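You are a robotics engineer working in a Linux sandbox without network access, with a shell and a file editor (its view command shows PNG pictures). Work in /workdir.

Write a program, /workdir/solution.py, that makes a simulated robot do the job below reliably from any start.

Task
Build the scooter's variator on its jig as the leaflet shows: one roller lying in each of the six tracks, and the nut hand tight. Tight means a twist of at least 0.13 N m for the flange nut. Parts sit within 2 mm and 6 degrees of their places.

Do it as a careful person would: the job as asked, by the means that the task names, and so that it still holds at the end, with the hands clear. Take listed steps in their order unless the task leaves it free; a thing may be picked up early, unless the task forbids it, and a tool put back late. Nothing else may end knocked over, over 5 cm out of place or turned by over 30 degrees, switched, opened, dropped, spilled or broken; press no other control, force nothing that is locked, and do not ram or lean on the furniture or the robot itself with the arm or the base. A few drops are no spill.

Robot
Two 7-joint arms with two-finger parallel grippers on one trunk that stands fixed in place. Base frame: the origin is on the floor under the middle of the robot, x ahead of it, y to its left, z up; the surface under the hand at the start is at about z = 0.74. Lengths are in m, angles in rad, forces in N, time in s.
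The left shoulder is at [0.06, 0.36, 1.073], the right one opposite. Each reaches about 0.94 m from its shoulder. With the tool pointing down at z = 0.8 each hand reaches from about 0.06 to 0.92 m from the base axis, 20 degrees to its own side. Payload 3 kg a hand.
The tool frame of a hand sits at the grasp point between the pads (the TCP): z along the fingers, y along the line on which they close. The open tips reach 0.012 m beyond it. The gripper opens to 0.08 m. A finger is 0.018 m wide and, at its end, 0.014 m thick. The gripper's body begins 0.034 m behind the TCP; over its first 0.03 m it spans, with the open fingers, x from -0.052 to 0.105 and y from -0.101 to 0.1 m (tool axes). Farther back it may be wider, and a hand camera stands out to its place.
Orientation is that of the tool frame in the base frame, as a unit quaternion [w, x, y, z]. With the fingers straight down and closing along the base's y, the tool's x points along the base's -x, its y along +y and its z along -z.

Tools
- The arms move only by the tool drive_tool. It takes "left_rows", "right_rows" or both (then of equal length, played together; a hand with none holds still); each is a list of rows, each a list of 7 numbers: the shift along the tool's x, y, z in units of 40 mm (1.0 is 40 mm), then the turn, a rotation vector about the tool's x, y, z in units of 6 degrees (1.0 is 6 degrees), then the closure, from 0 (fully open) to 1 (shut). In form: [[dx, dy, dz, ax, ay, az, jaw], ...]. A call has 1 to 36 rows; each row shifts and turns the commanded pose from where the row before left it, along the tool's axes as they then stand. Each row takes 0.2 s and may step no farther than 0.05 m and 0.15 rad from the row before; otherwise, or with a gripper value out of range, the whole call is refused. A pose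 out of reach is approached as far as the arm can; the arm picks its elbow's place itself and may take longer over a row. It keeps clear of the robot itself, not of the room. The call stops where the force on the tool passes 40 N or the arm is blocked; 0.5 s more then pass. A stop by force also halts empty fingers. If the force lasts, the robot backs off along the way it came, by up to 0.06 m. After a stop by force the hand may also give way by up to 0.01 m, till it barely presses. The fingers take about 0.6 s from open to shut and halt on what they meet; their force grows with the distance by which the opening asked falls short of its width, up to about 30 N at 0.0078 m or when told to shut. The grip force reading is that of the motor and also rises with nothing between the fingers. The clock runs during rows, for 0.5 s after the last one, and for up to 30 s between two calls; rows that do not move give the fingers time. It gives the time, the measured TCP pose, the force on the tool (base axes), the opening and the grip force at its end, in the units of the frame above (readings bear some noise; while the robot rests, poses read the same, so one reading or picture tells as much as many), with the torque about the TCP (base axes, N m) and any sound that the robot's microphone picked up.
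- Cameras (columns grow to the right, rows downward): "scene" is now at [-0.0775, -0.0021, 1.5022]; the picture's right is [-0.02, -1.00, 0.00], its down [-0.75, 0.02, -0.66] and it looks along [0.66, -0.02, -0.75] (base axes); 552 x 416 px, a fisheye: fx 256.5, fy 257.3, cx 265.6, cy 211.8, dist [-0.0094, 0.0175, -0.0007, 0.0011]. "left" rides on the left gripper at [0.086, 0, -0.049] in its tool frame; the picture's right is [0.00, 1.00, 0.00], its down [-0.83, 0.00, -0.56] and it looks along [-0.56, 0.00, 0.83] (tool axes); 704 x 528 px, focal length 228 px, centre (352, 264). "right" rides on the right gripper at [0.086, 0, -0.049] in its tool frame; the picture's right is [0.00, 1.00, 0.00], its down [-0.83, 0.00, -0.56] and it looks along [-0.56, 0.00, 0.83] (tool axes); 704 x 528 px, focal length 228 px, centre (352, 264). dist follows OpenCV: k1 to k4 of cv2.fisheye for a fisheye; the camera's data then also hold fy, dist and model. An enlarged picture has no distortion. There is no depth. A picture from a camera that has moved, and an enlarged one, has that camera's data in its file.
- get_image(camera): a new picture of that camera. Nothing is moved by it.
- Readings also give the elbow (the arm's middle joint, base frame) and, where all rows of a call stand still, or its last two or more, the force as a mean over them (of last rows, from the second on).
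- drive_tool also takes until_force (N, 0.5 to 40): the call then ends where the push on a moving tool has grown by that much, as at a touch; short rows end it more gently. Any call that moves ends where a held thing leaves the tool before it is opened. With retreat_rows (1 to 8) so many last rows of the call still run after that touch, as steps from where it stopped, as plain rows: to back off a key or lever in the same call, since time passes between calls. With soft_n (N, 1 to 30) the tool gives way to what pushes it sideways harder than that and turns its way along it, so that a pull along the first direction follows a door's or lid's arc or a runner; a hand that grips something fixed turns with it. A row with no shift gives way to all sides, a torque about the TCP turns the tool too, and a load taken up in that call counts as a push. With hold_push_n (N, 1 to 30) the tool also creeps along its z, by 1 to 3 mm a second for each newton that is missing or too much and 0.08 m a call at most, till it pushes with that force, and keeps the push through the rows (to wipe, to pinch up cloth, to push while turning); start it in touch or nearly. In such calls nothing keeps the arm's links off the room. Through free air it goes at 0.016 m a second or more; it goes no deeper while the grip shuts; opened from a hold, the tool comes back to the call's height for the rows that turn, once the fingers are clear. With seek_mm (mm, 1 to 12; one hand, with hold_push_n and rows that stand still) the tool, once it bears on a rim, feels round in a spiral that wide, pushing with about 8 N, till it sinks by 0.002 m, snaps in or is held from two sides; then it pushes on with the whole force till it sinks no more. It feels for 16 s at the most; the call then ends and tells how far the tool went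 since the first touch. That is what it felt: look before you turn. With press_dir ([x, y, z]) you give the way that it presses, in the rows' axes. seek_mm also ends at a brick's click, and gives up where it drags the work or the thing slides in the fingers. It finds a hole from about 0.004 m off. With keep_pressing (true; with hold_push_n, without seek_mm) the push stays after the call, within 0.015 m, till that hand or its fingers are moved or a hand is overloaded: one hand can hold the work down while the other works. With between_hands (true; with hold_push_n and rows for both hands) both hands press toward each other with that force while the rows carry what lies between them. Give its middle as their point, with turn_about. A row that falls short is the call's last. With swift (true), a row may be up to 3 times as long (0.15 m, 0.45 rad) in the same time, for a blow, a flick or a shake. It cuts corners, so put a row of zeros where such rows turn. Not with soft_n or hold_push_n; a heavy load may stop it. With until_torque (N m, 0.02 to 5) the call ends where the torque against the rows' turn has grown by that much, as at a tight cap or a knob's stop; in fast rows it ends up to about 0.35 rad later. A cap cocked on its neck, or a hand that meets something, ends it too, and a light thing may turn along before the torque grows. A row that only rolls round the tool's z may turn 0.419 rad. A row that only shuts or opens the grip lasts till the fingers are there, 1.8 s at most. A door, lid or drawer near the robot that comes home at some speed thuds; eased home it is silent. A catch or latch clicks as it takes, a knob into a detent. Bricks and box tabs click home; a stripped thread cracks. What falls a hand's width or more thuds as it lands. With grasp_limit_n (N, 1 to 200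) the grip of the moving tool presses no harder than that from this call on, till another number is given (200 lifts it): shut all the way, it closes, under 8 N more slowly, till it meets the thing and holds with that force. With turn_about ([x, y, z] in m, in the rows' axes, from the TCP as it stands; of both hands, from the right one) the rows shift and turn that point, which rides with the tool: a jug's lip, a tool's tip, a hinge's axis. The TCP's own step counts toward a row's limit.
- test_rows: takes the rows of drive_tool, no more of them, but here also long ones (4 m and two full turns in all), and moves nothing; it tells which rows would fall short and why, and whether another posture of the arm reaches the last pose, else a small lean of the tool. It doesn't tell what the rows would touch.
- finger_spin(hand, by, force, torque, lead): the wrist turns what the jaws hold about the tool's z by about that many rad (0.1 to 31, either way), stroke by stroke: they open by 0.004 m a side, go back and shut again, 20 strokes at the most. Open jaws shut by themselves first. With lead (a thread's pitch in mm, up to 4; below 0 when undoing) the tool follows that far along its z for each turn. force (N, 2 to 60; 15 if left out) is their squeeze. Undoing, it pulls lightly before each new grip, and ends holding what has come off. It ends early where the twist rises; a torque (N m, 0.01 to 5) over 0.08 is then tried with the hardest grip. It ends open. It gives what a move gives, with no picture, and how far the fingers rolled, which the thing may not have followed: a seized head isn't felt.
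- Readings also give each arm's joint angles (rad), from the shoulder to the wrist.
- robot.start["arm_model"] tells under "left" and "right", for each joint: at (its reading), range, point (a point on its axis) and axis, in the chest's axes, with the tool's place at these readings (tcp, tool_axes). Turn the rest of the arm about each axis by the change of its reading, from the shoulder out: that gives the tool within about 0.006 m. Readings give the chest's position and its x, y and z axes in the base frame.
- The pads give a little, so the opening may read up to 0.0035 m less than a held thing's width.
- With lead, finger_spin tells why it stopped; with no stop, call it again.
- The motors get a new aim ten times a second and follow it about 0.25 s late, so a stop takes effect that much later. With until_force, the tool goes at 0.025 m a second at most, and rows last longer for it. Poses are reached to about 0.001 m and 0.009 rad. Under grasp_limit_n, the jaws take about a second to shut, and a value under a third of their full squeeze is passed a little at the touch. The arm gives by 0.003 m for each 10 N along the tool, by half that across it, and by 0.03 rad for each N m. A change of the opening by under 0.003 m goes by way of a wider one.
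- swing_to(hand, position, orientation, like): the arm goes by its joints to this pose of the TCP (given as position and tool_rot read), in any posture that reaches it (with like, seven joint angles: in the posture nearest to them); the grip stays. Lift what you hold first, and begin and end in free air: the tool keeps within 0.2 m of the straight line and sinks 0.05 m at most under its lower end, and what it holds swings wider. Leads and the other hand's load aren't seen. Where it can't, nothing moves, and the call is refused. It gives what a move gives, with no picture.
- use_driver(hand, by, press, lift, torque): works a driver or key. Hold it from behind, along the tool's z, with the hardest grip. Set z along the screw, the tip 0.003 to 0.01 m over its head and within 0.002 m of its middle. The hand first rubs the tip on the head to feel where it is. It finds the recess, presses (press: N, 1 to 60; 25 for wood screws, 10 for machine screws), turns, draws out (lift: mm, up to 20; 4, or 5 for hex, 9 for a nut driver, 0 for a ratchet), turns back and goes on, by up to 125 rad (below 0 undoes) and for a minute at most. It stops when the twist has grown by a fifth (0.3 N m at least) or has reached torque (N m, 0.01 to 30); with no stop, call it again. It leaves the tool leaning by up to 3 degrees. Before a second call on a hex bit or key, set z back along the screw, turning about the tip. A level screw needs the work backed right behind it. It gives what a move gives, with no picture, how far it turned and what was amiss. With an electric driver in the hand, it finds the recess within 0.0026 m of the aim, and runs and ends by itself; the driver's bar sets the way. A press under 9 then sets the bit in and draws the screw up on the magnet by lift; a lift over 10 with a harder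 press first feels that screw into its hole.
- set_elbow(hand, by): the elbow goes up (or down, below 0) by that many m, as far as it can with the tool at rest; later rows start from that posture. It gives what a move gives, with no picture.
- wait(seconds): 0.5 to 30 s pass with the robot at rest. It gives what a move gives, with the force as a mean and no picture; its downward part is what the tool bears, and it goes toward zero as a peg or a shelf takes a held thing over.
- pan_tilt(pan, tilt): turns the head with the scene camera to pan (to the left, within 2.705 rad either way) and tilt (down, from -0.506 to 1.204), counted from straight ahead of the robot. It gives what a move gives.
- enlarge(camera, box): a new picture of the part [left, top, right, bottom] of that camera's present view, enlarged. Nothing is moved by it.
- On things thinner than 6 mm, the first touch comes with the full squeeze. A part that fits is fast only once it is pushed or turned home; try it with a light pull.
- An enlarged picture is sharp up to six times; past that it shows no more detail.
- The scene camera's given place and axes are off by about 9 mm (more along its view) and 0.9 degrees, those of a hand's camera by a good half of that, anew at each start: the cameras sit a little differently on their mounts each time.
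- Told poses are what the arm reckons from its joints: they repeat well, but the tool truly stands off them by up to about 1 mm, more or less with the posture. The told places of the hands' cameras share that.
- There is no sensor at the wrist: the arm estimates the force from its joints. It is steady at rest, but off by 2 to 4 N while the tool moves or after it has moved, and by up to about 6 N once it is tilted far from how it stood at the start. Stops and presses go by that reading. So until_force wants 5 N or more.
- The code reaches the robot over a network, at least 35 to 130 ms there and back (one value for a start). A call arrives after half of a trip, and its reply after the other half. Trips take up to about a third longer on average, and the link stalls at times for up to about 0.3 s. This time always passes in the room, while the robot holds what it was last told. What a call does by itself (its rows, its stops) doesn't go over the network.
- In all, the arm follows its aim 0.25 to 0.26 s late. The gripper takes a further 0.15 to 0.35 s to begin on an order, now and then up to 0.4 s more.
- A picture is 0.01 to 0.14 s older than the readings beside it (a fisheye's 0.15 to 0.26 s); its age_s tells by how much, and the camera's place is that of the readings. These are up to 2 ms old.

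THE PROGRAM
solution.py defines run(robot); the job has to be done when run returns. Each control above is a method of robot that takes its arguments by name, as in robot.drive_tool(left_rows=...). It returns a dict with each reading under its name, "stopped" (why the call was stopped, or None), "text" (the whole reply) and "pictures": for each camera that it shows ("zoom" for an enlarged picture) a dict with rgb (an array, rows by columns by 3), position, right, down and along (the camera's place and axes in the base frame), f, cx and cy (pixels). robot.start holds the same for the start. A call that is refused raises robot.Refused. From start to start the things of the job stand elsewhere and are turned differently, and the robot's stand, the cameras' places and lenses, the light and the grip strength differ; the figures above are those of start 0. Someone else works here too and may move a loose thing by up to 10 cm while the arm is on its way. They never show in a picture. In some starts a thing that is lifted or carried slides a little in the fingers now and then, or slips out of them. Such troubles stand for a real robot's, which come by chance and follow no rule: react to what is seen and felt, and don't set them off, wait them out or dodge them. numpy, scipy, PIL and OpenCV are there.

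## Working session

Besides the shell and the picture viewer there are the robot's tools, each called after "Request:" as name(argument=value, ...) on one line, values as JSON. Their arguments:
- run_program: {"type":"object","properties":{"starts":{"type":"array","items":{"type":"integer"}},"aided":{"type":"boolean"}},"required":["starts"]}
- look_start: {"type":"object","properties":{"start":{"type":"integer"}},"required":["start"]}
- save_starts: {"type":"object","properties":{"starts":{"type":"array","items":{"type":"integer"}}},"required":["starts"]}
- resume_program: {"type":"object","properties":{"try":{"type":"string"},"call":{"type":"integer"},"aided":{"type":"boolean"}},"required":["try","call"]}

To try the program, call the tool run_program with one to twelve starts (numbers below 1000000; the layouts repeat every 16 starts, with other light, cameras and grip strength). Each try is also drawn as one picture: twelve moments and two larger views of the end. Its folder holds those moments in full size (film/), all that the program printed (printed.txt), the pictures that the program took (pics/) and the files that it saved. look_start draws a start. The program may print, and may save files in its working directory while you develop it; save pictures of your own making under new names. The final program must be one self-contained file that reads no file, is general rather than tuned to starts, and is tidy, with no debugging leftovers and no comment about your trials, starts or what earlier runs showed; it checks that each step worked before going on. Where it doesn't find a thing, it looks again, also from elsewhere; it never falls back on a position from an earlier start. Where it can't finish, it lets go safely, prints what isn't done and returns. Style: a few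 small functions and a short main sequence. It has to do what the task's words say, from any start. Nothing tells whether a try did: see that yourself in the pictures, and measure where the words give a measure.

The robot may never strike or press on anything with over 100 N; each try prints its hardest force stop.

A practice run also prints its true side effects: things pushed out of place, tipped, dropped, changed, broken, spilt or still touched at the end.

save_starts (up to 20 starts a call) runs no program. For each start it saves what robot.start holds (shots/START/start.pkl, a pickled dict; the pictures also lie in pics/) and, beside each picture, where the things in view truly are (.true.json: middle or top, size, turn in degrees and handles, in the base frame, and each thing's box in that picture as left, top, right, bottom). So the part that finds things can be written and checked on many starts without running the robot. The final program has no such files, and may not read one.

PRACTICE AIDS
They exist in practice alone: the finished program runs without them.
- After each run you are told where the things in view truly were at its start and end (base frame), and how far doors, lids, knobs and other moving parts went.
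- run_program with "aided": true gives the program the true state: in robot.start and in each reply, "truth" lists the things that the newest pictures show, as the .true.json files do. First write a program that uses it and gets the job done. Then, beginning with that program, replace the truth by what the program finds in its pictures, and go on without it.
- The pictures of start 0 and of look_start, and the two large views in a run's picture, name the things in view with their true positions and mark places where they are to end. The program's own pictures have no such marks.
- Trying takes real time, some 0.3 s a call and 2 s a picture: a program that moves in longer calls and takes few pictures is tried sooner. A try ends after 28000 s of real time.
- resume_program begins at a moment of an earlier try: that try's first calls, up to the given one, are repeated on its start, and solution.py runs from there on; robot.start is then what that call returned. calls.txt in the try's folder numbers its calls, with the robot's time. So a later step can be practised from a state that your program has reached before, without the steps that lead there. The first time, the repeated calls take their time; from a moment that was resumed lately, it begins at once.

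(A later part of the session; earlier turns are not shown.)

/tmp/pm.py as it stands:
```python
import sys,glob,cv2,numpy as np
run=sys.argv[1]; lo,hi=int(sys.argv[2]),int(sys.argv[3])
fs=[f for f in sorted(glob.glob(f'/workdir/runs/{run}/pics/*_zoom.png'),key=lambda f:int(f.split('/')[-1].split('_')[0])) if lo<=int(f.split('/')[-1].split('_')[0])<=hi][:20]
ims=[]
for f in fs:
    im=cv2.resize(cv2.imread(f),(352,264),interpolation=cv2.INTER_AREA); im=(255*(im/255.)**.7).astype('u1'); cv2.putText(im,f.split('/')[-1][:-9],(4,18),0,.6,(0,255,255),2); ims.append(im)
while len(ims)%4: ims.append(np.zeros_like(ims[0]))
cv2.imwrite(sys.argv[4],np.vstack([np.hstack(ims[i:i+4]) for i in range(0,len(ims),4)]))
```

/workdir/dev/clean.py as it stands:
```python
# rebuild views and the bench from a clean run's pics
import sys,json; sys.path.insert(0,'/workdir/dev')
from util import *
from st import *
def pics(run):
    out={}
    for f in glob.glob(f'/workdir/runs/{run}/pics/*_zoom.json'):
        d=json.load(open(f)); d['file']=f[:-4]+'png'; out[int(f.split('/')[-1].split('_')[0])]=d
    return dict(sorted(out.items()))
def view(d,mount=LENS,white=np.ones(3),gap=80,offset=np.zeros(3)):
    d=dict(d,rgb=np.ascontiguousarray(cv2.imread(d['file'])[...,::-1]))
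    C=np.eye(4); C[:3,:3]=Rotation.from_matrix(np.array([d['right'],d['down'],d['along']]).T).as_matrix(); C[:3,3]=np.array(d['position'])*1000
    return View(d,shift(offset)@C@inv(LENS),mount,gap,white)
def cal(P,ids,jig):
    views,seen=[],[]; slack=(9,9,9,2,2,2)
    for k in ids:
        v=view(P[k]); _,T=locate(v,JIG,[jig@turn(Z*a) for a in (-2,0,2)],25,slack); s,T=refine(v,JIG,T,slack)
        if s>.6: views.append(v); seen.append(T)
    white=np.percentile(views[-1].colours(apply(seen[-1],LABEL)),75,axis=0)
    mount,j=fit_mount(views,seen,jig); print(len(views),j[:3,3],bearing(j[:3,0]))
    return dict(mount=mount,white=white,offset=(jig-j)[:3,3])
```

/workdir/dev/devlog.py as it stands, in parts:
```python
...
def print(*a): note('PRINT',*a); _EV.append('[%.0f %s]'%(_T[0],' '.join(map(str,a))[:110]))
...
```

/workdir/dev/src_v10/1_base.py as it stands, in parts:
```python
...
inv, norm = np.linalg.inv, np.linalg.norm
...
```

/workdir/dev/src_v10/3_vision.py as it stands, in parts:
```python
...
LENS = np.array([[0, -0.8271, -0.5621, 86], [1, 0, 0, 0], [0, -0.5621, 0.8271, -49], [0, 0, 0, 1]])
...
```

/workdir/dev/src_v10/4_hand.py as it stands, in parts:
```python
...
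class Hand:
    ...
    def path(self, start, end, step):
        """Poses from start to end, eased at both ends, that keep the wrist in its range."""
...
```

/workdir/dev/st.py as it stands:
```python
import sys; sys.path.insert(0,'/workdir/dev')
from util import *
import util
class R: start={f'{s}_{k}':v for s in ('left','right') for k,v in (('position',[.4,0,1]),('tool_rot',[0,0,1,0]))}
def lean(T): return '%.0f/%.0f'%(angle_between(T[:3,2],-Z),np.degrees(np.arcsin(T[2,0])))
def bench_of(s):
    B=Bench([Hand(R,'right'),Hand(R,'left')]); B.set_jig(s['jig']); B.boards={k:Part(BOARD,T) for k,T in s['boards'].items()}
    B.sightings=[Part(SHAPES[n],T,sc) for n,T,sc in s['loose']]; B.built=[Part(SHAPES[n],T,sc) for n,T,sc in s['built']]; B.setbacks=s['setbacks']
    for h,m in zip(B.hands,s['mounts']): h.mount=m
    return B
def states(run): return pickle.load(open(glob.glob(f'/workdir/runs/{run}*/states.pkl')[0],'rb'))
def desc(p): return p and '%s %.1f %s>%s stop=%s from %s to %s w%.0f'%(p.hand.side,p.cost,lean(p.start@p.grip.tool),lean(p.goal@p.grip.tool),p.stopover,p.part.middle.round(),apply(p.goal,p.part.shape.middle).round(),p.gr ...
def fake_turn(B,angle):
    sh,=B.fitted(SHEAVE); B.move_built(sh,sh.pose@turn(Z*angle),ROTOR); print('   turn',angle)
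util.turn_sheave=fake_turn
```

Request:
run_program(starts=[190,199,200,201,202,203,204,205,206,207,208,209])

```text
start 190: the program ran to its end; ended at 964 s after 515 calls; force stops 0; side effects: none; picture: runs/050_start190/film.png
truly, at the start (base frame, m): dark shim middle [0.58, 0.215, 0.763], turned -90.0 degrees; steel sleeve middle [0.519, -0.011, 0.754], turned -166.0 degrees; sliding sheave middle [0.68, 0.185, 0.772], turned -90.0 degrees; ramp plate middle [0.676, 0.05, 0.771], turned -90.0 degrees; bright washer middle [0.58, 0.085, 0.763], turned -90.0 degrees; roller weight middle [0.527, -0.522, 0.746], turned -112.0 degrees; roller weight middle [0.758, -0.284, 0.748], turned -106.0 degrees; roller weight middle [0.728, -0.49, 0.76], turned -143.0 degrees; roller weight middle [0.501, -0.396, 0.748], turned -147.0 degrees; roller weight middle [0.503, -0.254, 0.748], turned -122.0 degrees; roller weight middle [0.574, -0.394, 0.76], turned -36.0 degrees; guide bush middle [0.668, -0.316, 0.759], turned 166.0 degrees; guide bush middle [0.512, -0.314, 0.747], turned 60.0 degrees; guide bush middle [0.718, -0.605, 0.747], turned -11.0 degrees; flange nut middle [0.768, -0.026, 0.747], turned -132.0 degrees; sheave board middle [0.64, 0.115, 0.753], turned -90.0 degrees
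truly, at the end (base frame, m): dark shim middle [0.715, -0.16, 0.788], turned 104.0 degrees; steel sleeve middle [0.715, -0.16, 0.803], turned -151.0 degrees; sliding sheave middle [0.716, -0.159, 0.808], turned 153.0 degrees; ramp plate middle [0.711, -0.16, 0.823], turned -87.0 degrees; bright washer middle [0.715, -0.16, 0.831], turned -70.0 degrees; roller weight middle [0.714, -0.138, 0.807], turned -88.0 degrees; roller weight middle [0.717, -0.181, 0.807], turned -87.0 degrees; roller weight middle [0.697, -0.149, 0.807], turned -27.0 degrees; guide bush middle [0.683, -0.161, 0.821], turned -179.0 degrees; guide bush middle [0.731, -0.13, 0.821], turned 76.0 degrees; guide bush middle [0.734, -0.187, 0.821], turned -40.0 degrees; flange nut middle [0.715, -0.16, 0.839], turned -144.0 degrees; roller board middle [0.64, -0.435, 0.749], turned -90.0 degrees
Setback: the roller has slipped out of the fingers.
Setback: the roller could not be brought into a good grip.

start 199: the program ran to its end; ended at 733 s after 403 calls; force stops 0; side effects: none; picture: runs/050_start199/film.png
truly, at the start (base frame, m): dark shim middle [0.53, 0.415, 0.763], turned -90.0 degrees; steel sleeve middle [0.508, 0.024, 0.754], turned 41.0 degrees; sliding sheave middle [0.63, 0.385, 0.772], turned -90.0 degrees; ramp plate middle [0.626, 0.25, 0.771], turned -90.0 degrees; bright washer middle [0.53, 0.285, 0.763], turned -90.0 degrees; roller weight middle [0.457, 0.07, 0.748], turned -174.0 degrees; roller weight middle [0.475, -0.25, 0.748], turned -59.0 degrees; roller weight middle [0.467, -0.331, 0.748], turned 45.0 degrees; roller weight middle [0.573, -0.326, 0.76], turned -2.0 degrees; roller weight middle [0.67, -0.22, 0.76], turned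 1.0 degrees; roller weight middle [0.547, -0.397, 0.748], turned -51.0 degrees; guide bush middle [0.456, -0.179, 0.747], turned 26.0 degrees; guide bush middle [0.62, -0.099, 0.759], turned -14.0 degrees; guide bush middle [0.539, -0.372, 0.759], turned -80.0 degrees; flange nut middle [0.457, 0.305, 0.747], turned -20.0 degrees; roller board middle [0.59, -0.235, 0.749], turned -90.0 degrees
truly, at the end (base frame, m): dark shim middle [0.665, 0.04, 0.788], turned -149.0 degrees; steel sleeve middle [0.665, 0.04, 0.803], turned 35.0 degrees; sliding sheave middle [0.665, 0.04, 0.808], turned -89.0 degrees; ramp plate middle [0.661, 0.04, 0.823], turned -88.0 degrees; bright washer middle [0.665, 0.04, 0.831], turned -143.0 degrees; roller weight middle [0.666, 0.019, 0.807], turned 89.0 degrees; roller weight middle [0.684, 0.051, 0.807], turned 30.0 degrees; roller weight middle [0.646, 0.051, 0.807], turned 152.0 degrees; roller weight middle [0.665, 0.062, 0.807], turned 90.0 degrees; roller weight middle [0.647, 0.029, 0.807], turned 32.0 degrees; guide bush middle [0.632, 0.04, 0.821], turned 69.0 degrees; guide bush middle [0.682, 0.012, 0.821], turned 12.0 degrees; guide bush middle [0.681, 0.069, 0.821], turned -82.0 degrees; flange nut middle [0.665, 0.04, 0.839], turned -70.0 degrees; sheave board middle [0.59, 0.315, 0.753], turned -90.0 degrees; white wiping cloth middle [0.778, 0.571, 0.763], its own corners [[0.792, 0.48, 0.741], [0.804, 0.565, 0.741], [0.785, 0.655, 0.741], [0.775, 0.498, 0.749]], 18% lying open
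Setback: the roller has slipped out of the fingers.

start 200: the program ran to its end; ended at 840 s after 420 calls; force stops 0; side effects: none; picture: runs/050_start200/film.png
truly, at the start (base frame, m): dark shim middle [0.569, 0.307, 0.763], turned -93.0 degrees; steel sleeve middle [0.51, -0.064, 0.754], turned 24.0 degrees; sliding sheave middle [0.668, 0.272, 0.771], turned -93.0 degrees; ramp plate middle [0.657, 0.137, 0.77], turned -93.0 degrees; bright washer middle [0.563, 0.177, 0.763], turned -93.0 degrees; roller weight middle [0.651, -0.416, 0.76], turned -115.0 degrees; roller weight middle [0.549, -0.403, 0.76], turned -123.0 degrees; roller weight middle [0.504, -0.436, 0.748], turned -179.0 degrees; roller weight middle [0.597, -0.247, 0.76], turned 0.0 degrees; roller weight middle [0.77, -0.274, 0.748], turned -116.0 degrees; roller weight middle [0.613, -0.563, 0.748], turned -90.0 degrees; guide bush middle [0.572, -0.495, 0.759], turned -114.0 degrees; guide bush middle [0.667, -0.554, 0.747], turned 18.0 degrees; guide bush middle [0.517, -0.286, 0.747], turned 88.0 degrees; flange nut middle [0.572, -0.2, 0.747], turned -100.0 degrees; sheave board middle [0.624, 0.204, 0.753], turned -93.0 degrees
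truly, at the end (base frame, m): dark shim middle [0.715, -0.109, 0.788], turned 97.0 degrees; steel sleeve middle [0.715, -0.11, 0.803], turned 13.0 degrees; sliding sheave middle [0.715, -0.11, 0.808], turned 155.0 degrees; ramp plate middle [0.711, -0.11, 0.823], turned -85.0 degrees; bright washer middle [0.715, -0.11, 0.831], turned -90.0 degrees; roller weight middle [0.735, -0.119, 0.807], turned 153.0 degrees; roller weight middle [0.733, -0.097, 0.807], turned -144.0 degrees; roller weight middle [0.696, -0.101, 0.807], turned 157.0 degrees; roller weight middle [0.698, -0.122, 0.807], turned 36.0 degrees; guide bush middle [0.682, -0.113, 0.821], turned -108.0 degrees; guide bush middle [0.729, -0.08, 0.821], turned 43.0 degrees; guide bush middle [0.734, -0.137, 0.821], turned 41.0 degrees; flange nut middle [0.715, -0.11, 0.839], turned -145.0 degrees; roller board middle [0.64, -0.385, 0.749], turned -90.0 degrees
Setback: the steel sleeve has slipped out of the fingers.

start 201: the program ran to its end; ended at 2167 s after 1070 calls; force stops 0; side effects: none; picture: runs/050_start201/film.png
truly, at the start (base frame, m): dark shim middle [0.696, 0.377, 0.763], turned -91.0 degrees; steel sleeve middle [0.811, 0.291, 0.766], turned -14.0 degrees; sliding sheave middle [0.764, 0.463, 0.759], turned 168.0 degrees; ramp plate middle [0.79, 0.211, 0.77], turned -91.0 degrees; bright washer middle [0.695, 0.247, 0.763], turned -91.0 degrees; roller weight middle [0.871, -0.151, 0.76], turned -124.0 degrees; roller weight middle [0.714, -0.111, 0.748], turned 179.0 degrees; roller weight middle [0.842, -0.254, 0.76], turned -47.0 degrees; roller weight middle [0.831, -0.423, 0.76], turned -175.0 degrees; roller weight middle [0.764, -0.184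, 0.76], turned -179.0 degrees; roller weight middle [0.647, -0.234, 0.748], turned 146.0 degrees; guide bush middle [0.738, -0.402, 0.759], turned -119.0 degrees; guide bush middle [0.648, -0.415, 0.747], turned 137.0 degrees; guide bush middle [0.763, -0.088, 0.747], turned 56.0 degrees; flange nut middle [0.69, 0.024, 0.747], turned 156.0 degrees; sheave board middle [0.755, 0.276, 0.753], turned -91.0 degrees
truly, at the end (base frame, m): dark shim middle [0.865, -0.01, 0.788], turned 47.0 degrees; steel sleeve middle [0.865, -0.01, 0.803], turned -175.0 degrees; sliding sheave middle [0.865, -0.01, 0.808], turned 12.0 degrees; ramp plate middle [0.866, -0.013, 0.823], turned 11.0 degrees; bright washer middle [0.695, 0.247, 0.763], turned -91.0 degrees; roller weight middle [0.844, -0.014, 0.807], turned 12.0 degrees; roller weight middle [0.872, 0.011, 0.807], turned -108.0 degrees; roller weight middle [0.858, -0.03, 0.807], turned 72.0 degrees; roller weight middle [0.879, -0.026, 0.807], turned 131.0 degrees; roller weight middle [0.85, 0.006, 0.807], turned -48.0 degrees; roller weight middle [0.886, -0.005, 0.807], turned -171.0 degrees; guide bush middle [0.872, -0.042, 0.822], turned 40.0 degrees; guide bush middle [0.833, 0.001, 0.822], turned -44.0 degrees; guide bush middle [0.725, -0.04, 0.747], turned 90.0 degrees; flange nut middle [0.69, 0.024, 0.747], turned 156.0 degrees
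Setback: the fingers missed the roller.
Setback: the guide bush could not be brought into a good grip.
Setback: the guide bush could not be brought into a good grip.
Setback: the guide bush could not be brought into a good grip.
Setback: the guide bush could not be brought into a good grip.
Setback: the guide bush could not be brought into a good grip.
Setback: the guide bush could not be brought into a good grip.
Setback: the guide bush could not be brought into a good grip.
Setback: the guide bush could not be brought into a good grip.
Not done: the nut is not tight; parts not built in: guide bush (1), bright washer (1), flange nut (1).

start 202: the program ran to its end; ended at 930 s after 472 calls; force stops 0; side effects: none; picture: runs/050_start202/film.png
truly, at the start (base frame, m): dark shim middle [0.658, 0.253, 0.763], turned -90.0 degrees; steel sleeve middle [0.656, -0.039, 0.754], turned -22.0 degrees; sliding sheave middle [0.758, 0.222, 0.771], turned -90.0 degrees; ramp plate middle [0.753, 0.087, 0.77], turned -90.0 degrees; bright washer middle [0.657, 0.123, 0.763], turned -90.0 degrees; roller weight middle [0.628, -0.294, 0.746], turned -90.0 degrees; roller weight middle [0.861, -0.31, 0.748], turned 160.0 degrees; roller weight middle [0.758, -0.513, 0.76], turned -51.0 degrees; roller weight middle [0.821, -0.233, 0.748], turned 73.0 degrees; roller weight middle [0.669, -0.423, 0.76], turned -180.0 degrees; roller weight middle [0.601, -0.268, 0.748], turned -130.0 degrees; guide bush middle [0.898, -0.285, 0.747], turned 82.0 degrees; guide bush middle [0.716, -0.17, 0.747], turned -95.0 degrees; guide bush middle [0.626, -0.404, 0.747], turned 68.0 degrees; flange nut middle [0.635, -0.148, 0.747], turned -137.0 degrees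; roller board middle [0.74, -0.385, 0.749], turned -90.0 degrees
truly, at the end (base frame, m): dark shim middle [0.815, -0.11, 0.788], turned 6.0 degrees; steel sleeve middle [0.815, -0.109, 0.803], turned 46.0 degrees; sliding sheave middle [0.815, -0.109, 0.808], turned 153.0 degrees; ramp plate middle [0.817, -0.106, 0.823], turned 153.0 degrees; bright washer middle [0.815, -0.109, 0.831], turned -77.0 degrees; roller weight middle [0.795, -0.1, 0.807], turned 154.0 degrees; roller weight middle [0.813, -0.088, 0.807], turned -88.0 degrees; roller weight middle [0.833, -0.098, 0.807], turned 33.0 degrees; roller weight middle [0.797, -0.121, 0.807], turned 34.0 degrees; roller weight middle [0.816, -0.131, 0.807], turned 93.0 degrees; roller weight middle [0.834, -0.119, 0.807], turned -25.0 degrees; guide bush middle [0.83, -0.08, 0.821], turned 174.0 degrees; guide bush middle [0.782, -0.111, 0.821], turned -85.0 degrees; guide bush middle [0.833, -0.137, 0.821], turned -154.0 degrees; flange nut middle [0.815, -0.11, 0.839], turned -17.0 degrees; roller board middle [0.74, -0.385, 0.749], turned -90.0 degrees
Setback: the steel sleeve has slipped out of the fingers.

start 203: the program ran to its end; ended at 730 s after 395 calls; force stops 0; side effects: none; picture: runs/050_start203/film.png
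truly, at the start (base frame, m): dark shim middle [0.505, 0.248, 0.763], turned -84.0 degrees; steel sleeve middle [0.61, 0.346, 0.754], turned -61.0 degrees; sliding sheave middle [0.608, 0.229, 0.771], turned -84.0 degrees; ramp plate middle [0.618, 0.094, 0.77], turned -84.0 degrees; bright washer middle [0.519, 0.119, 0.763], turned -84.0 degrees; roller weight middle [0.475, -0.321, 0.748], turned -94.0 degrees; roller weight middle [0.516, -0.417, 0.76], turned 129.0 degrees; roller weight middle [0.582, -0.421, 0.76], turned -34.0 degrees; roller weight middle [0.565, -0.552, 0.746], turned 142.0 degrees; roller weight middle [0.499, -0.088, 0.748], turned -26.0 degrees; roller weight middle [0.532, -0.22, 0.748], turned -47.0 degrees; guide bush middle [0.64, -0.512, 0.759], turned 41.0 degrees; guide bush middle [0.684, -0.252, 0.759], turned -151.0 degrees; guide bush middle [0.6, -0.258, 0.759], turned -151.0 degrees; flange nut middle [0.558, -0.079, 0.747], turned 17.0 degrees; sheave board middle [0.575, 0.155, 0.753], turned -84.0 degrees
truly, at the end (base frame, m): dark shim middle [0.665, -0.11, 0.788], turned -112.0 degrees; steel sleeve middle [0.665, -0.11, 0.803], turned -178.0 degrees; sliding sheave middle [0.665, -0.11, 0.808], turned -81.0 degrees; ramp plate middle [0.661, -0.11, 0.823], turned -82.0 degrees; bright washer middle [0.665, -0.11, 0.831], turned -97.0 degrees; roller weight middle [0.645, -0.103, 0.807], turned -20.0 degrees; roller weight middle [0.682, -0.096, 0.807], turned 39.0 degrees; roller weight middle [0.648, -0.123, 0.807], turned -140.0 degrees; roller weight middle [0.685, -0.118, 0.807], turned -23.0 degrees; guide bush middle [0.633, -0.115, 0.821], turned 75.0 degrees; guide bush middle [0.678, -0.079, 0.821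], turned -168.0 degrees; guide bush middle [0.686, -0.136, 0.821], turned 170.0 degrees; flange nut middle [0.665, -0.11, 0.839], turned 28.0 degrees; roller board middle [0.59, -0.385, 0.749], turned -90.0 degrees; white wiping cloth middle [0.778, 0.421, 0.763], its own corners [[0.792, 0.331, 0.741], [0.804, 0.415, 0.741], [0.785, 0.505, 0.741], [0.774, 0.348, 0.749]], 18% lying open

start 204: the program ran to its end; ended at 946 s after 485 calls; force stops 0; side effects: none; picture: runs/050_start204/film.png
truly, at the start (base frame, m): dark shim middle [0.68, 0.215, 0.763], turned -90.0 degrees; steel sleeve middle [0.782, 0.269, 0.754], turned -88.0 degrees; sliding sheave middle [0.78, 0.185, 0.772], turned -90.0 degrees; ramp plate middle [0.776, 0.05, 0.771], turned -90.0 degrees; bright washer middle [0.68, 0.085, 0.763], turned -90.0 degrees; roller weight middle [0.731, -0.482, 0.76], turned 103.0 degrees; roller weight middle [0.668, -0.206, 0.748], turned 142.0 degrees; roller weight middle [0.723, -0.4, 0.76], turned -105.0 degrees; roller weight middle [0.632, -0.377, 0.76], turned 99.0 degrees; roller weight middle [0.714, -0.292, 0.76], turned -40.0 degrees; roller weight middle [0.636, -0.545, 0.76], turned 136.0 degrees; guide bush middle [0.702, -0.167, 0.747], turned 65.0 degrees; guide bush middle [0.788, -0.421, 0.759], turned -25.0 degrees; guide bush middle [0.75, -0.446, 0.759], turned 78.0 degrees; flange nut middle [0.611, 0.166, 0.747], turned -61.0 degrees; roller board middle [0.716, -0.431, 0.749], turned -92.0 degrees
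truly, at the end (base frame, m): dark shim middle [0.815, -0.159, 0.788], turned -43.0 degrees; steel sleeve middle [0.815, -0.159, 0.803], turned 124.0 degrees; sliding sheave middle [0.815, -0.159, 0.808], turned 32.0 degrees; ramp plate middle [0.811, -0.159, 0.823], turned -89.0 degrees; bright washer middle [0.814, -0.159, 0.831], turned -115.0 degrees; roller weight middle [0.814, -0.137, 0.807], turned 92.0 degrees; roller weight middle [0.834, -0.148, 0.807], turned -150.0 degrees; roller weight middle [0.834, -0.169, 0.807], turned -28.0 degrees; roller weight middle [0.796, -0.149, 0.807], turned 153.0 degrees; roller weight middle [0.797, -0.171, 0.807], turned 32.0 degrees; roller weight middle [0.817, -0.18, 0.807], turned 94.0 degrees; guide bush middle [0.833, -0.187, 0.821], turned 127.0 degrees; guide bush middle [0.831, -0.13, 0.821], turned 146.0 degrees; guide bush middle [0.782, -0.16, 0.821], turned 102.0 degrees; flange nut middle [0.815, -0.16, 0.839], turned -108.0 degrees; roller board middle [0.716, -0.431, 0.749], turned -92.0 degrees
Setback: the guide bush has slipped out of the fingers.

start 205: the program ran to its end; ended at 1049 s after 382 calls; force stops 0; side effects: none; picture: runs/050_start205/film.png
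truly, at the start (base frame, m): dark shim middle [0.73, 0.265, 0.763], turned -90.0 degrees; steel sleeve middle [0.66, 0.147, 0.75], turned -93.0 degrees; sliding sheave middle [0.735, 0.362, 0.759], turned -124.0 degrees; ramp plate middle [0.826, 0.1, 0.771], turned -90.0 degrees; bright washer middle [0.73, 0.135, 0.763], turned -90.0 degrees; roller weight middle [0.658, -0.518, 0.748], turned -18.0 degrees; roller weight middle [0.68, -0.372, 0.748], turned 67.0 degrees; roller weight middle [0.851, -0.36, 0.76], turned 134.0 degrees; roller weight middle [0.66, -0.115, 0.748], turned -47.0 degrees; roller weight middle [0.751, -0.446, 0.76], turned -167.0 degrees; roller weight middle [0.754, -0.203, 0.748], turned -13.0 degrees; guide bush middle [0.798, -0.505, 0.759], turned 25.0 degrees; guide bush middle [0.758, -0.498, 0.759], turned -63.0 degrees; guide bush middle [0.723, -0.168, 0.747], turned 120.0 degrees; flange nut middle [0.776, 0.2, 0.759], turned -112.0 degrees; roller board middle [0.79, -0.385, 0.749], turned -90.0 degrees
truly, at the end (base frame, m): dark shim middle [0.725, -0.05, 0.741], turned -101.0 degrees; steel sleeve middle [0.66, 0.147, 0.75], turned -93.0 degrees; sliding sheave middle [0.735, 0.362, 0.759], turned -124.0 degrees; ramp plate middle [0.826, 0.1, 0.771], turned -90.0 degrees; bright washer middle [0.73, 0.135, 0.763], turned -90.0 degrees; roller weight middle [0.658, -0.518, 0.748], turned -18.0 degrees; roller weight middle [0.68, -0.372, 0.748], turned 67.0 degrees; roller weight middle [0.851, -0.36, 0.76], turned 134.0 degrees; roller weight middle [0.66, -0.115, 0.748], turned -47.0 degrees; roller weight middle [0.751, -0.446, 0.76], turned -167.0 degrees; roller weight middle [0.754, -0.203, 0.748], turned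 -13.0 degrees; guide bush middle [0.798, -0.505, 0.759], turned 25.0 degrees; guide bush middle [0.758, -0.498, 0.759], turned -63.0 degrees; guide bush middle [0.723, -0.168, 0.747], turned 120.0 degrees; flange nut middle [0.776, 0.2, 0.759], turned -112.0 degrees
Setback: the dark shim could not be brought into a good grip.
Setback: the dark shim could not be brought into a good grip.
Setback: the dark shim could not be brought into a good grip.
Setback: the dark shim could not be brought into a good grip.
Setback: the dark shim could not be brought into a good grip.
Setback: the dark shim has slipped out of the fingers.
Setback: the dark shim could not be brought into a good grip.
Setback: the dark shim could not be brought into a good grip.
Not done: the nut is not tight; parts not built in: dark shim (1), steel sleeve (1), sliding sheave (1), roller (6), ramp plate (1), guide bush (3), bright washer (1), flange nut (1).

start 206: the program ran to its end; ended at 895 s after 474 calls; force stops 0; side effects: none; picture: runs/050_start206/film.png
truly, at the start (base frame, m): dark shim middle [0.58, 0.215, 0.763], turned -90.0 degrees; steel sleeve middle [0.519, -0.011, 0.754], turned -166.0 degrees; sliding sheave middle [0.68, 0.185, 0.772], turned -90.0 degrees; ramp plate middle [0.676, 0.05, 0.771], turned -90.0 degrees; bright washer middle [0.58, 0.085, 0.763], turned -90.0 degrees; roller weight middle [0.527, -0.523, 0.746], turned -112.0 degrees; roller weight middle [0.758, -0.284, 0.748], turned -106.0 degrees; roller weight middle [0.727, -0.49, 0.76], turned -143.0 degrees; roller weight middle [0.501, -0.396, 0.748], turned -147.0 degrees; roller weight middle [0.503, -0.254, 0.748], turned -122.0 degrees; roller weight middle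 [0.574, -0.394, 0.76], turned -36.0 degrees; guide bush middle [0.668, -0.316, 0.759], turned 166.0 degrees; guide bush middle [0.512, -0.314, 0.747], turned 60.0 degrees; guide bush middle [0.718, -0.605, 0.747], turned -11.0 degrees; flange nut middle [0.768, -0.026, 0.747], turned -132.0 degrees; sheave board middle [0.64, 0.115, 0.753], turned -90.0 degrees
truly, at the end (base frame, m): dark shim middle [0.715, -0.16, 0.788], turned 105.0 degrees; steel sleeve middle [0.715, -0.16, 0.803], turned -135.0 degrees; sliding sheave middle [0.715, -0.16, 0.808], turned 151.0 degrees; ramp plate middle [0.711, -0.16, 0.823], turned -90.0 degrees; bright washer middle [0.716, -0.16, 0.831], turned -26.0 degrees; roller weight middle [0.714, -0.138, 0.807], turned -88.0 degrees; roller weight middle [0.696, -0.149, 0.807], turned -30.0 degrees; guide bush middle [0.731, -0.131, 0.821], turned 173.0 degrees; guide bush middle [0.682, -0.16, 0.821], turned 74.0 degrees; guide bush middle [0.732, -0.188, 0.821], turned -42.0 degrees; flange nut middle [0.715, -0.16, 0.839], turned 92.0 degrees; roller board middle [0.64, -0.435, 0.749], turned -90.0 degrees
Setback: the roller could not be brought into a good grip.

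start 207: the program ran to its end; ended at 1132 s after 584 calls; force stops 0; side effects: none; picture: runs/050_start207/film.png
truly, at the start (base frame, m): dark shim middle [0.63, 0.365, 0.763], turned -90.0 degrees; steel sleeve middle [0.557, 0.416, 0.754], turned 13.0 degrees; sliding sheave middle [0.73, 0.335, 0.772], turned -90.0 degrees; ramp plate middle [0.726, 0.2, 0.771], turned -90.0 degrees; bright washer middle [0.63, 0.235, 0.763], turned -90.0 degrees; roller weight middle [0.554, -0.278, 0.748], turned 117.0 degrees; roller weight middle [0.709, -0.15, 0.76], turned -168.0 degrees; roller weight middle [0.817, -0.174, 0.748], turned 162.0 degrees; roller weight middle [0.655, 0.051, 0.748], turned 167.0 degrees; roller weight middle [0.737, -0.395, 0.76], turned 67.0 degrees; roller weight middle [0.661, -0.323, 0.76], turned 167.0 degrees; guide bush middle [0.595, -0.333, 0.759], turned 144.0 degrees; guide bush middle [0.551, -0.328, 0.747], turned -20.0 degrees; guide bush middle [0.644, -0.223, 0.759], turned 7.0 degrees; flange nut middle [0.618, 0.105, 0.747], turned -76.0 degrees; sheave board middle [0.69, 0.265, 0.753], turned -90.0 degrees
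truly, at the end (base frame, m): dark shim middle [0.765, -0.009, 0.788], turned -1.0 degrees; steel sleeve middle [0.765, -0.009, 0.803], turned 95.0 degrees; sliding sheave middle [0.765, -0.009, 0.808], turned 33.0 degrees; ramp plate middle [0.767, -0.006, 0.823], turned 153.0 degrees; bright washer middle [0.766, -0.01, 0.831], turned 89.0 degrees; roller weight middle [0.785, -0.018, 0.807], turned 153.0 degrees; roller weight middle [0.783, 0.003, 0.807], turned -146.0 degrees; roller weight middle [0.747, -0.021, 0.807], turned -146.0 degrees; roller weight middle [0.764, 0.013, 0.807], turned -85.0 degrees; roller weight middle [0.766, -0.03, 0.807], turned 93.0 degrees; roller weight middle [0.746, 0.001, 0.807], turned 153.0 degrees; guide bush middle [0.783, -0.037, 0.821], turned -78.0 degrees; guide bush middle [0.78, 0.02, 0.821], turned 161.0 degrees; guide bush middle [0.732, -0.011, 0.821], turned 72.0 degrees; flange nut middle [0.765, -0.01, 0.839], turned -153.0 degrees; roller board middle [0.69, -0.285, 0.749], turned -90.0 degrees
Setback: the roller does not go into its track.
Setback: the roller does not go into its track.

start 208: the program ran to its end; ended at 760 s after 395 calls; force stops 0; side effects: none; picture: runs/050_start208/film.png
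truly, at the start (base frame, m): dark shim middle [0.554, 0.353, 0.763], turned -86.0 degrees; steel sleeve middle [0.658, 0.434, 0.754], turned 30.0 degrees; sliding sheave middle [0.656, 0.33, 0.771], turned -86.0 degrees; ramp plate middle [0.661, 0.195, 0.77], turned -86.0 degrees; bright washer middle [0.563, 0.224, 0.763], turned -86.0 degrees; roller weight middle [0.511, -0.388, 0.748], turned 154.0 degrees; roller weight middle [0.524, -0.195, 0.748], turned -29.0 degrees; roller weight middle [0.606, -0.306, 0.76], turned 102.0 degrees; roller weight middle [0.739, -0.196, 0.76], turned 149.0 degrees; roller weight middle [0.52, -0.35, 0.748], turned 170.0 degrees; roller weight middle [0.706, -0.304, 0.76], turned 156.0 degrees; guide bush middle [0.564, -0.299, 0.759], turned 157.0 degrees; guide bush middle [0.671, -0.122, 0.747], turned -77.0 degrees; guide bush middle [0.551, -0.096, 0.747], turned 28.0 degrees; flange nut middle [0.614, 0.061, 0.747], turned -14.0 degrees; roller board middle [0.64, -0.285, 0.749], turned -90.0 degrees
truly, at the end (base frame, m): dark shim middle [0.715, -0.01, 0.788], turned 156.0 degrees; steel sleeve middle [0.715, -0.009, 0.803], turned -16.0 degrees; sliding sheave middle [0.715, -0.009, 0.808], turned -87.0 degrees; ramp plate middle [0.711, -0.01, 0.823], turned -88.0 degrees; bright washer middle [0.715, -0.01, 0.831], turned -119.0 degrees; roller weight middle [0.697, -0.02, 0.807], turned -147.0 degrees; roller weight middle [0.716, -0.031, 0.807], turned -87.0 degrees; roller weight middle [0.733, 0.003, 0.807], turned 33.0 degrees; roller weight middle [0.696, 0.0, 0.807], turned -27.0 degrees; guide bush middle [0.73, 0.02, 0.821], turned 175.0 degrees; guide bush middle [0.732, -0.037, 0.821], turned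 -81.0 degrees; guide bush middle [0.682, -0.01, 0.821], turned 71.0 degrees; flange nut middle [0.715, -0.01, 0.839], turned -33.0 degrees; roller board middle [0.64, -0.285, 0.749], turned -90.0 degrees; sheave board middle [0.621, 0.258, 0.753], turned -86.0 degrees

start 209: the program ran to its end; ended at 1033 s after 473 calls; force stops 0; side effects: none; picture: runs/050_start209/film.png
truly, at the start (base frame, m): dark shim middle [0.63, 0.365, 0.763], turned -90.0 degrees; steel sleeve middle [0.733, 0.404, 0.766], turned 103.0 degrees; sliding sheave middle [0.73, 0.335, 0.772], turned -90.0 degrees; ramp plate middle [0.726, 0.2, 0.771], turned -90.0 degrees; bright washer middle [0.63, 0.235, 0.763], turned -90.0 degrees; roller weight middle [0.644, -0.29, 0.76], turned 129.0 degrees; roller weight middle [0.72, -0.257, 0.76], turned 50.0 degrees; roller weight middle [0.617, -0.44, 0.746], turned 150.0 degrees; roller weight middle [0.579, -0.274, 0.746], turned -98.0 degrees; roller weight middle [0.571, -0.29, 0.746], turned -118.0 degrees; roller weight middle [0.807, -0.167, 0.748], turned 134.0 degrees; guide bush middle [0.628, 0.002, 0.747], turned -99.0 degrees; guide bush middle [0.692, -0.171, 0.759], turned -84.0 degrees; guide bush middle [0.638, -0.051, 0.747], turned 93.0 degrees; flange nut middle [0.57, 0.18, 0.747], turned -168.0 degrees; sheave board middle [0.69, 0.265, 0.753], turned -90.0 degrees
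truly, at the end (base frame, m): dark shim middle [0.765, -0.01, 0.788], turned -25.0 degrees; steel sleeve middle [0.765, -0.01, 0.803], turned 107.0 degrees; sliding sheave middle [0.765, -0.009, 0.808], turned 32.0 degrees; ramp plate middle [0.767, -0.006, 0.823], turned 152.0 degrees; bright washer middle [0.766, -0.01, 0.831], turned 90.0 degrees; roller weight middle [0.746, 0.001, 0.807], turned 154.0 degrees; roller weight middle [0.783, 0.002, 0.807], turned 31.0 degrees; roller weight middle [0.766, -0.031, 0.807], turned -89.0 degrees; roller weight middle [0.764, 0.012, 0.807], turned 92.0 degrees; guide bush middle [0.732, -0.01, 0.821], turned -107.0 degrees; guide bush middle [0.781, 0.019, 0.821], turned 53.0 degrees; guide bush middle [0.782, -0.038, 0.821], turned -134.0 degrees; flange nut middle [0.765, -0.01, 0.839], turned 163.0 degrees; roller board middle [0.69, -0.285, 0.749], turned -90.0 degrees; sheave board middle [0.69, 0.265, 0.753], turned -90.0 degrees
```

```bash
cd /workdir; export OMP_NUM_THREADS=1; cat > /tmp/seq.py <<'EOF'
import sys; sys.path.insert(0,'/workdir/dev')
from clean import *
P=pics(sys.argv[1])
for k,d in P.items():
    if int(sys.argv[2])<=k<=int(sys.argv[3]):
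        C=np.eye(4); C[:3,:3]=np.array([d['right'],d['down'],d['along']]).T; C[:3,3]=np.array(d['position'])*1000; T=C@inv(LENS)
        print(k,round(d['f']),T[:3,3].round(),T[:3,2].round(2),T[:3,0].round(2))
EOF
python3 /tmp/seq.py 050_start205 70 130; sed -n 60,125p runs/050_start205/calls.txt | tr '\n' ';'; python3 /tmp/pm.py 050_start205 70 140 /tmp/m.png
```

```text
70 514 [731. 416. 959.] [ 0. -0. -1.] [-1. -0. -0.]
71 922 [731. 416. 959.] [ 0. -0. -1.] [-1. -0. -0.]
73 1210 [729. 264. 835.] [ 0.01  0.01 -1.  ] [-0.96  0.26 -0.  ]
81 1364 [725. -35. 777.] [ 0.  0. -1.] [-0.71  0.71 -0.  ]
90 1114 [717. -20. 815.] [ 0.17 -0.3  -0.94] [ 0.47 -0.82  0.34]
92 1070 [697.  13. 819.] [ 0.19 -0.37 -0.91] [ 0.4  -0.81  0.42]
102 647 [712. -13. 972.] [-0.17 -0.   -0.98] [-0.98 -0.01  0.17]
103 940 [712. -13. 973.] [-0.17 -0.   -0.98] [-0.98 -0.01  0.17]
109 1109 [726. -36. 813.] [ 0.24 -0.25 -0.94] [ 0.65 -0.68  0.35]
112 1064 [710.   1. 819.] [ 0.18 -0.39 -0.9 ] [ 0.38 -0.82  0.43]
122 660 [704. -21. 973.] [-0.16 -0.   -0.99] [-0.99 -0.    0.16]
123 962 [704. -21. 973.] [-0.16 -0.   -0.99] [-0.99 -0.    0.16]
128 1118 [740. -52. 814.] [ 0.25 -0.24 -0.94] [ 0.67 -0.66  0.34]
130 1068 [725. -15. 819.] [ 0.17 -0.39 -0.91] [ 0.36 -0.83  0.42]
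60 98.5 s enlarge;61 100.5 s drive_tool;62 102.8 s drive_tool;63 103.8 s drive_tool;64 105.2 s drive_tool;65 108.7 s drive_tool;66 108.8 s enlarge;67 110.9 s drive_tool;68 112.6 s drive_tool;69 114.0 s drive_tool;70 119.4 s drive_tool;71 120.7 s swing_to;72 126.9 s drive_tool;73 127.0 s enlarge;74 129.3 s drive_tool;75 129.4 s enlarge;76 148.8 s drive_tool;77 151.0 s drive_tool;78 153.5 s drive_tool;79 155.1 s drive_tool;80 159.9 s drive_tool;81 160.9 s swing_to;82 166.1 s drive_tool;83 166.2 s enlarge;84 166.7 s enlarge;85 171.6 s drive_tool;86 172.5 s swing_to;87 178.7 s drive_tool;88 179.8 s drive_tool;89 179.9 s enlarge;90 182.4 s drive_tool;91 182.5 s enlarge;92 203.5 s drive_tool;93 205.7 s drive_tool;94 208.1 s drive_tool;95 209.8 s drive_tool;96 214.4 s drive_tool;97 215.3 s swing_to;98 220.1 s drive_tool;99 220.2 s enlarge;100 220.8 s enlarge;101 226.0 s drive_tool;102 226.9 s swing_to;103 233.1 s drive_tool;104 233.2 s enlarge;105 236.2 s drive_tool;106 236.3 s enlarge;107 260.8 s drive_tool;108 263.0 s drive_tool;109 265.5 s drive_tool;110 267.1 s drive_tool;111 268.1 s drive_tool;112 269.6 s drive_tool;113 274.0 s drive_tool;114 275.1 s swing_to;115 279.8 s drive_tool;116 280.8 s drive_tool;117 280.9 s enlarge;118 281.4 s enlarge;119 287.2 s drive_tool;120 288.1 s swing_to;121 292.9 s drive_tool;122 293.1 s enlarge;123 299.1 s drive_tool;124 299.2 s enlarge;125 302.1 s drive_tool;
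```

View /tmp/m.png

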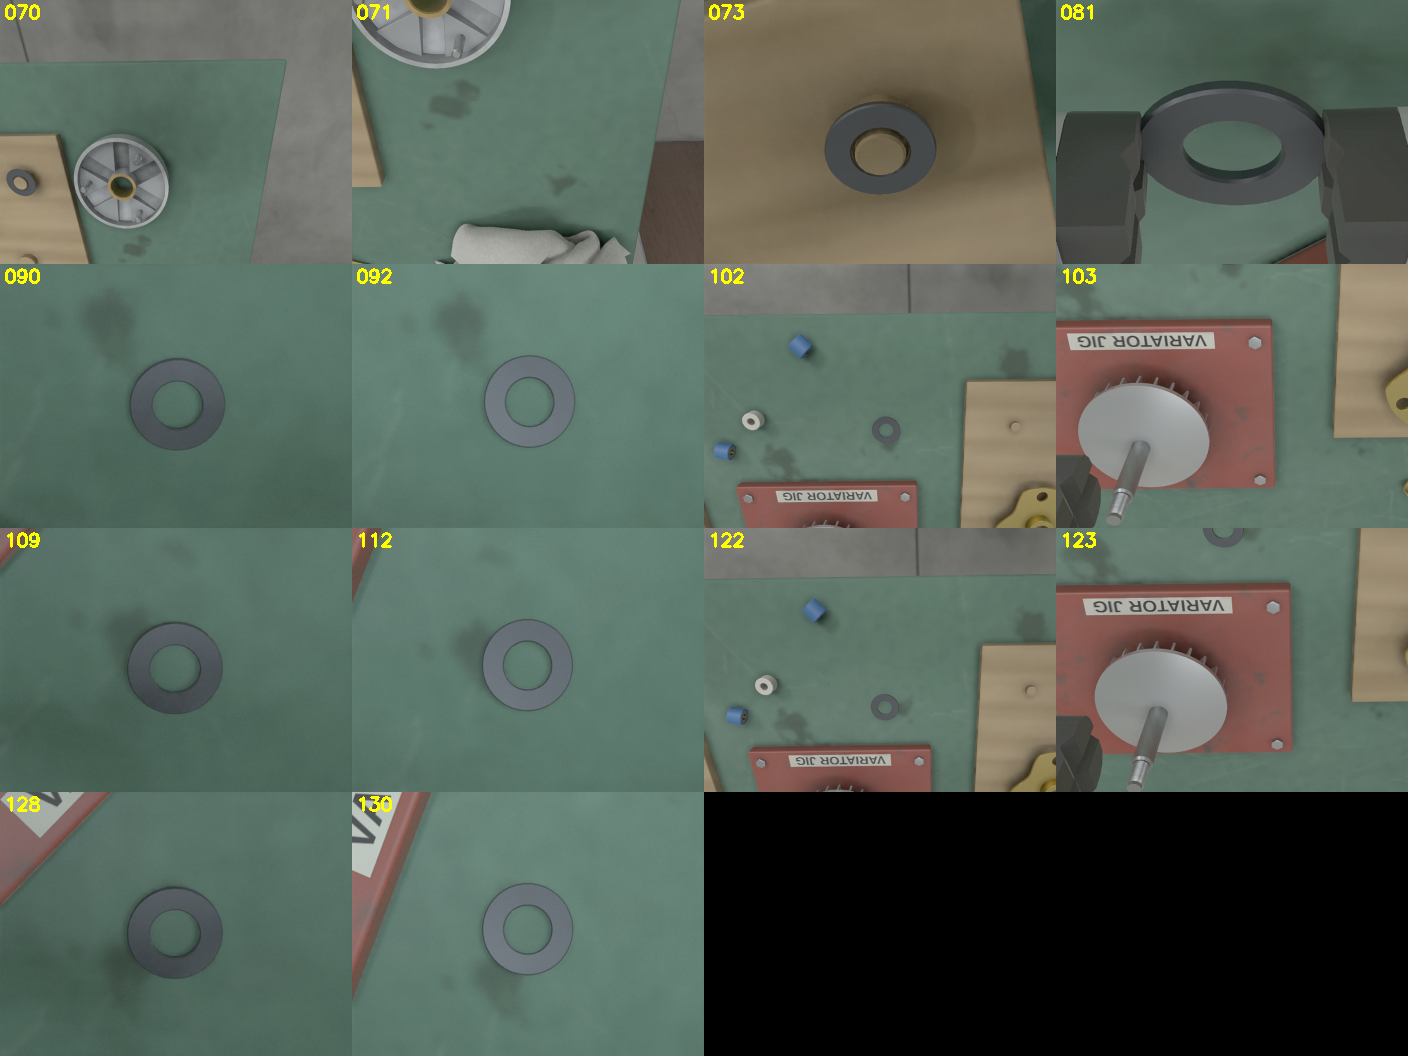

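```bash
cd /workdir; ls; ls dev; cat /tmp/c197.py; echo ------; cat dev/clean.py; echo -----; cat dev/st.py
```

```text
__pycache__
dev
pics
runs
shots
solution.py
src
src_old
start0
X0.pkl
ba.py
body197.py
clean.py
devlog.py
dimfit.py
dims.py
e1.py
e2.py
e3.py
e4.py
e5.py
e6.py
e7.py
e8.py
ed.py
exp_common.py
final_v7.py
geo.py
lib0.py
mk.sh
mkexp.py
mont.py
mount0.pkl
show.py
src_v1
src_v10
src_v2
src_v3
src_v4
src_v5
src_v6
src_v7
src_v7_final
src_v8
src_v9
st.py
t_drag.py
t_drag2.py
t_drag3.py
t_drag4.py
t_find.py
t_held.py
t_hide.py
t_jig.py
t_lay.py
t_map.py
t_miss.py
t_miss2.py
t_plan.py
t_regard.py
t_rel.py
t_seat.py
t_up.py
topview.py
truth.py
util.py
x1.py
x2.py
x3.py
x4.py
x5.py
x6.py
x7.py
x8.py
x9.py
import sys; sys.path.insert(0,'/workdir/dev')
from clean import *
P=pics('046_start197'); K=list(P)
jig=shift((715,-10,740)); c=cal(P,K[2:8],jig)
def mk():
    B=Bench([Hand(R,'right'),Hand(R,'left')]); B.set_jig(jig); B.hands[0].mount=c['mount']
    B.boards={-1:Part(BOARD,shift((640,-285,740)))}
    B.built=[Part(s,B.on_shaft(SEATS[s],164)) for s in (SHIM,SLEEVE,SHEAVE)]
    seats=B.seats(ROLLER)
    for xy in ((695,-5),(710,11),(700,-25),(736,-16)):
        B.built.append(Part(ROLLER,min(seats,key=lambda T:norm(apply(T,ROLLER.middle)[:2]-xy))))
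    return B
if __name__=='__main__':
  for ks in ((248,249),(256,257),(266,267),(277,),(285,286),(296,297),(320,321),(323,),(346,347),(349,)):
    B=mk()
    for k in ks: v=view(P[k],**c); B.find_parts(v)
    print(k,v.tool[:3,3],lean(v.tool),[(p.shape.name,round(p.score,2),p.middle) for p in B.loose if p.shape is ROLLER])
    parts=[p for p in B.loose if p.shape is ROLLER]
    if not parts: continue
    goals=[pl for seat in B.free_seats(ROLLER) for pl in releases(ROLLER,seat)]
    p=choose(B,parts,goals); print('  ',desc(p))
    if p:
        h=p.hand; h.aim=v.tool; h.reading=dict(h.reading,right_width=.02,left_width=.02); h.jaw=.75
        for g in (p.start@p.grip.tool@shift(-Z*60),drawn_up(p.start@p.grip.tool,35)):
            r=np.array(h.route(g,B.blocks(),True)); print('    ',r[:,2,3].round(),h.strain(r).round(2), g[:3,3],g[:3,2],g[:3,0])
------
# rebuild views and the bench from a clean run's pics
import sys,json; sys.path.insert(0,'/workdir/dev')
from util import *
from st import *
def pics(run):
    out={}
    for f in glob.glob(f'/workdir/runs/{run}/pics/*_zoom.json'):
        d=json.load(open(f)); d['file']=f[:-4]+'png'; out[int(f.split('/')[-1].split('_')[0])]=d
    return dict(sorted(out.items()))
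def view(d,mount=LENS,white=np.ones(3),gap=80,offset=np.zeros(3)):
    d=dict(d,rgb=np.ascontiguousarray(cv2.imread(d['file'])[...,::-1]))
    C=np.eye(4); C[:3,:3]=Rotation.from_matrix(np.array([d['right'],d['down'],d['along']]).T).as_matrix(); C[:3,3]=np.array(d['position'])*1000
    return View(d,shift(offset)@C@inv(LENS),mount,gap,white)
def cal(P,ids,jig):
    views,seen=[],[]; slack=(9,9,9,2,2,2)
    for k in ids:
        v=view(P[k]); _,T=locate(v,JIG,[jig@turn(Z*a) for a in (-2,0,2)],25,slack); s,T=refine(v,JIG,T,slack)
        if s>.6: views.append(v); seen.append(T)
    white=np.percentile(views[-1].colours(apply(seen[-1],LABEL)),75,axis=0)
    mount,j=fit_mount(views,seen,jig); print(len(views),j[:3,3],bearing(j[:3,0]))
    return dict(mount=mount,white=white,offset=(jig-j)[:3,3])
-----
import sys; sys.path.insert(0,'/workdir/dev')
from util import *
import util
class R: start={f'{s}_{k}':v for s in ('left','right') for k,v in (('position',[.4,0,1]),('tool_rot',[0,0,1,0]))}
def lean(T): return '%.0f/%.0f'%(angle_between(T[:3,2],-Z),np.degrees(np.arcsin(T[2,0])))
def bench_of(s):
    B=Bench([Hand(R,'right'),Hand(R,'left')]); B.set_jig(s['jig']); B.boards={k:Part(BOARD,T) for k,T in s['boards'].items()}
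    B.sightings=[Part(SHAPES[n],T,sc) for n,T,sc in s['loose']]; B.built=[Part(SHAPES[n],T,sc) for n,T,sc in s['built']]; B.setbacks=s['setbacks']
    for h,m in zip(B.hands,s['mounts']): h.mount=m
    return B
def states(run): return pickle.load(open(glob.glob(f'/workdir/runs/{run}*/states.pkl')[0],'rb'))
def desc(p): return p and '%s %.1f %s>%s stop=%s from %s to %s w%.0f'%(p.hand.side,p.cost,lean(p.start@p.grip.tool),lean(p.goal@p.grip.tool),p.stopover,p.part.middle.round(),apply(p.goal,p.part.shape.middle).round(),p.grip.width)
def fake_turn(B,angle):
    sh,=B.fitted(SHEAVE); B.move_built(sh,sh.pose@turn(Z*angle),ROTOR); print('   turn',angle)
util.turn_sheave=fake_turn
```

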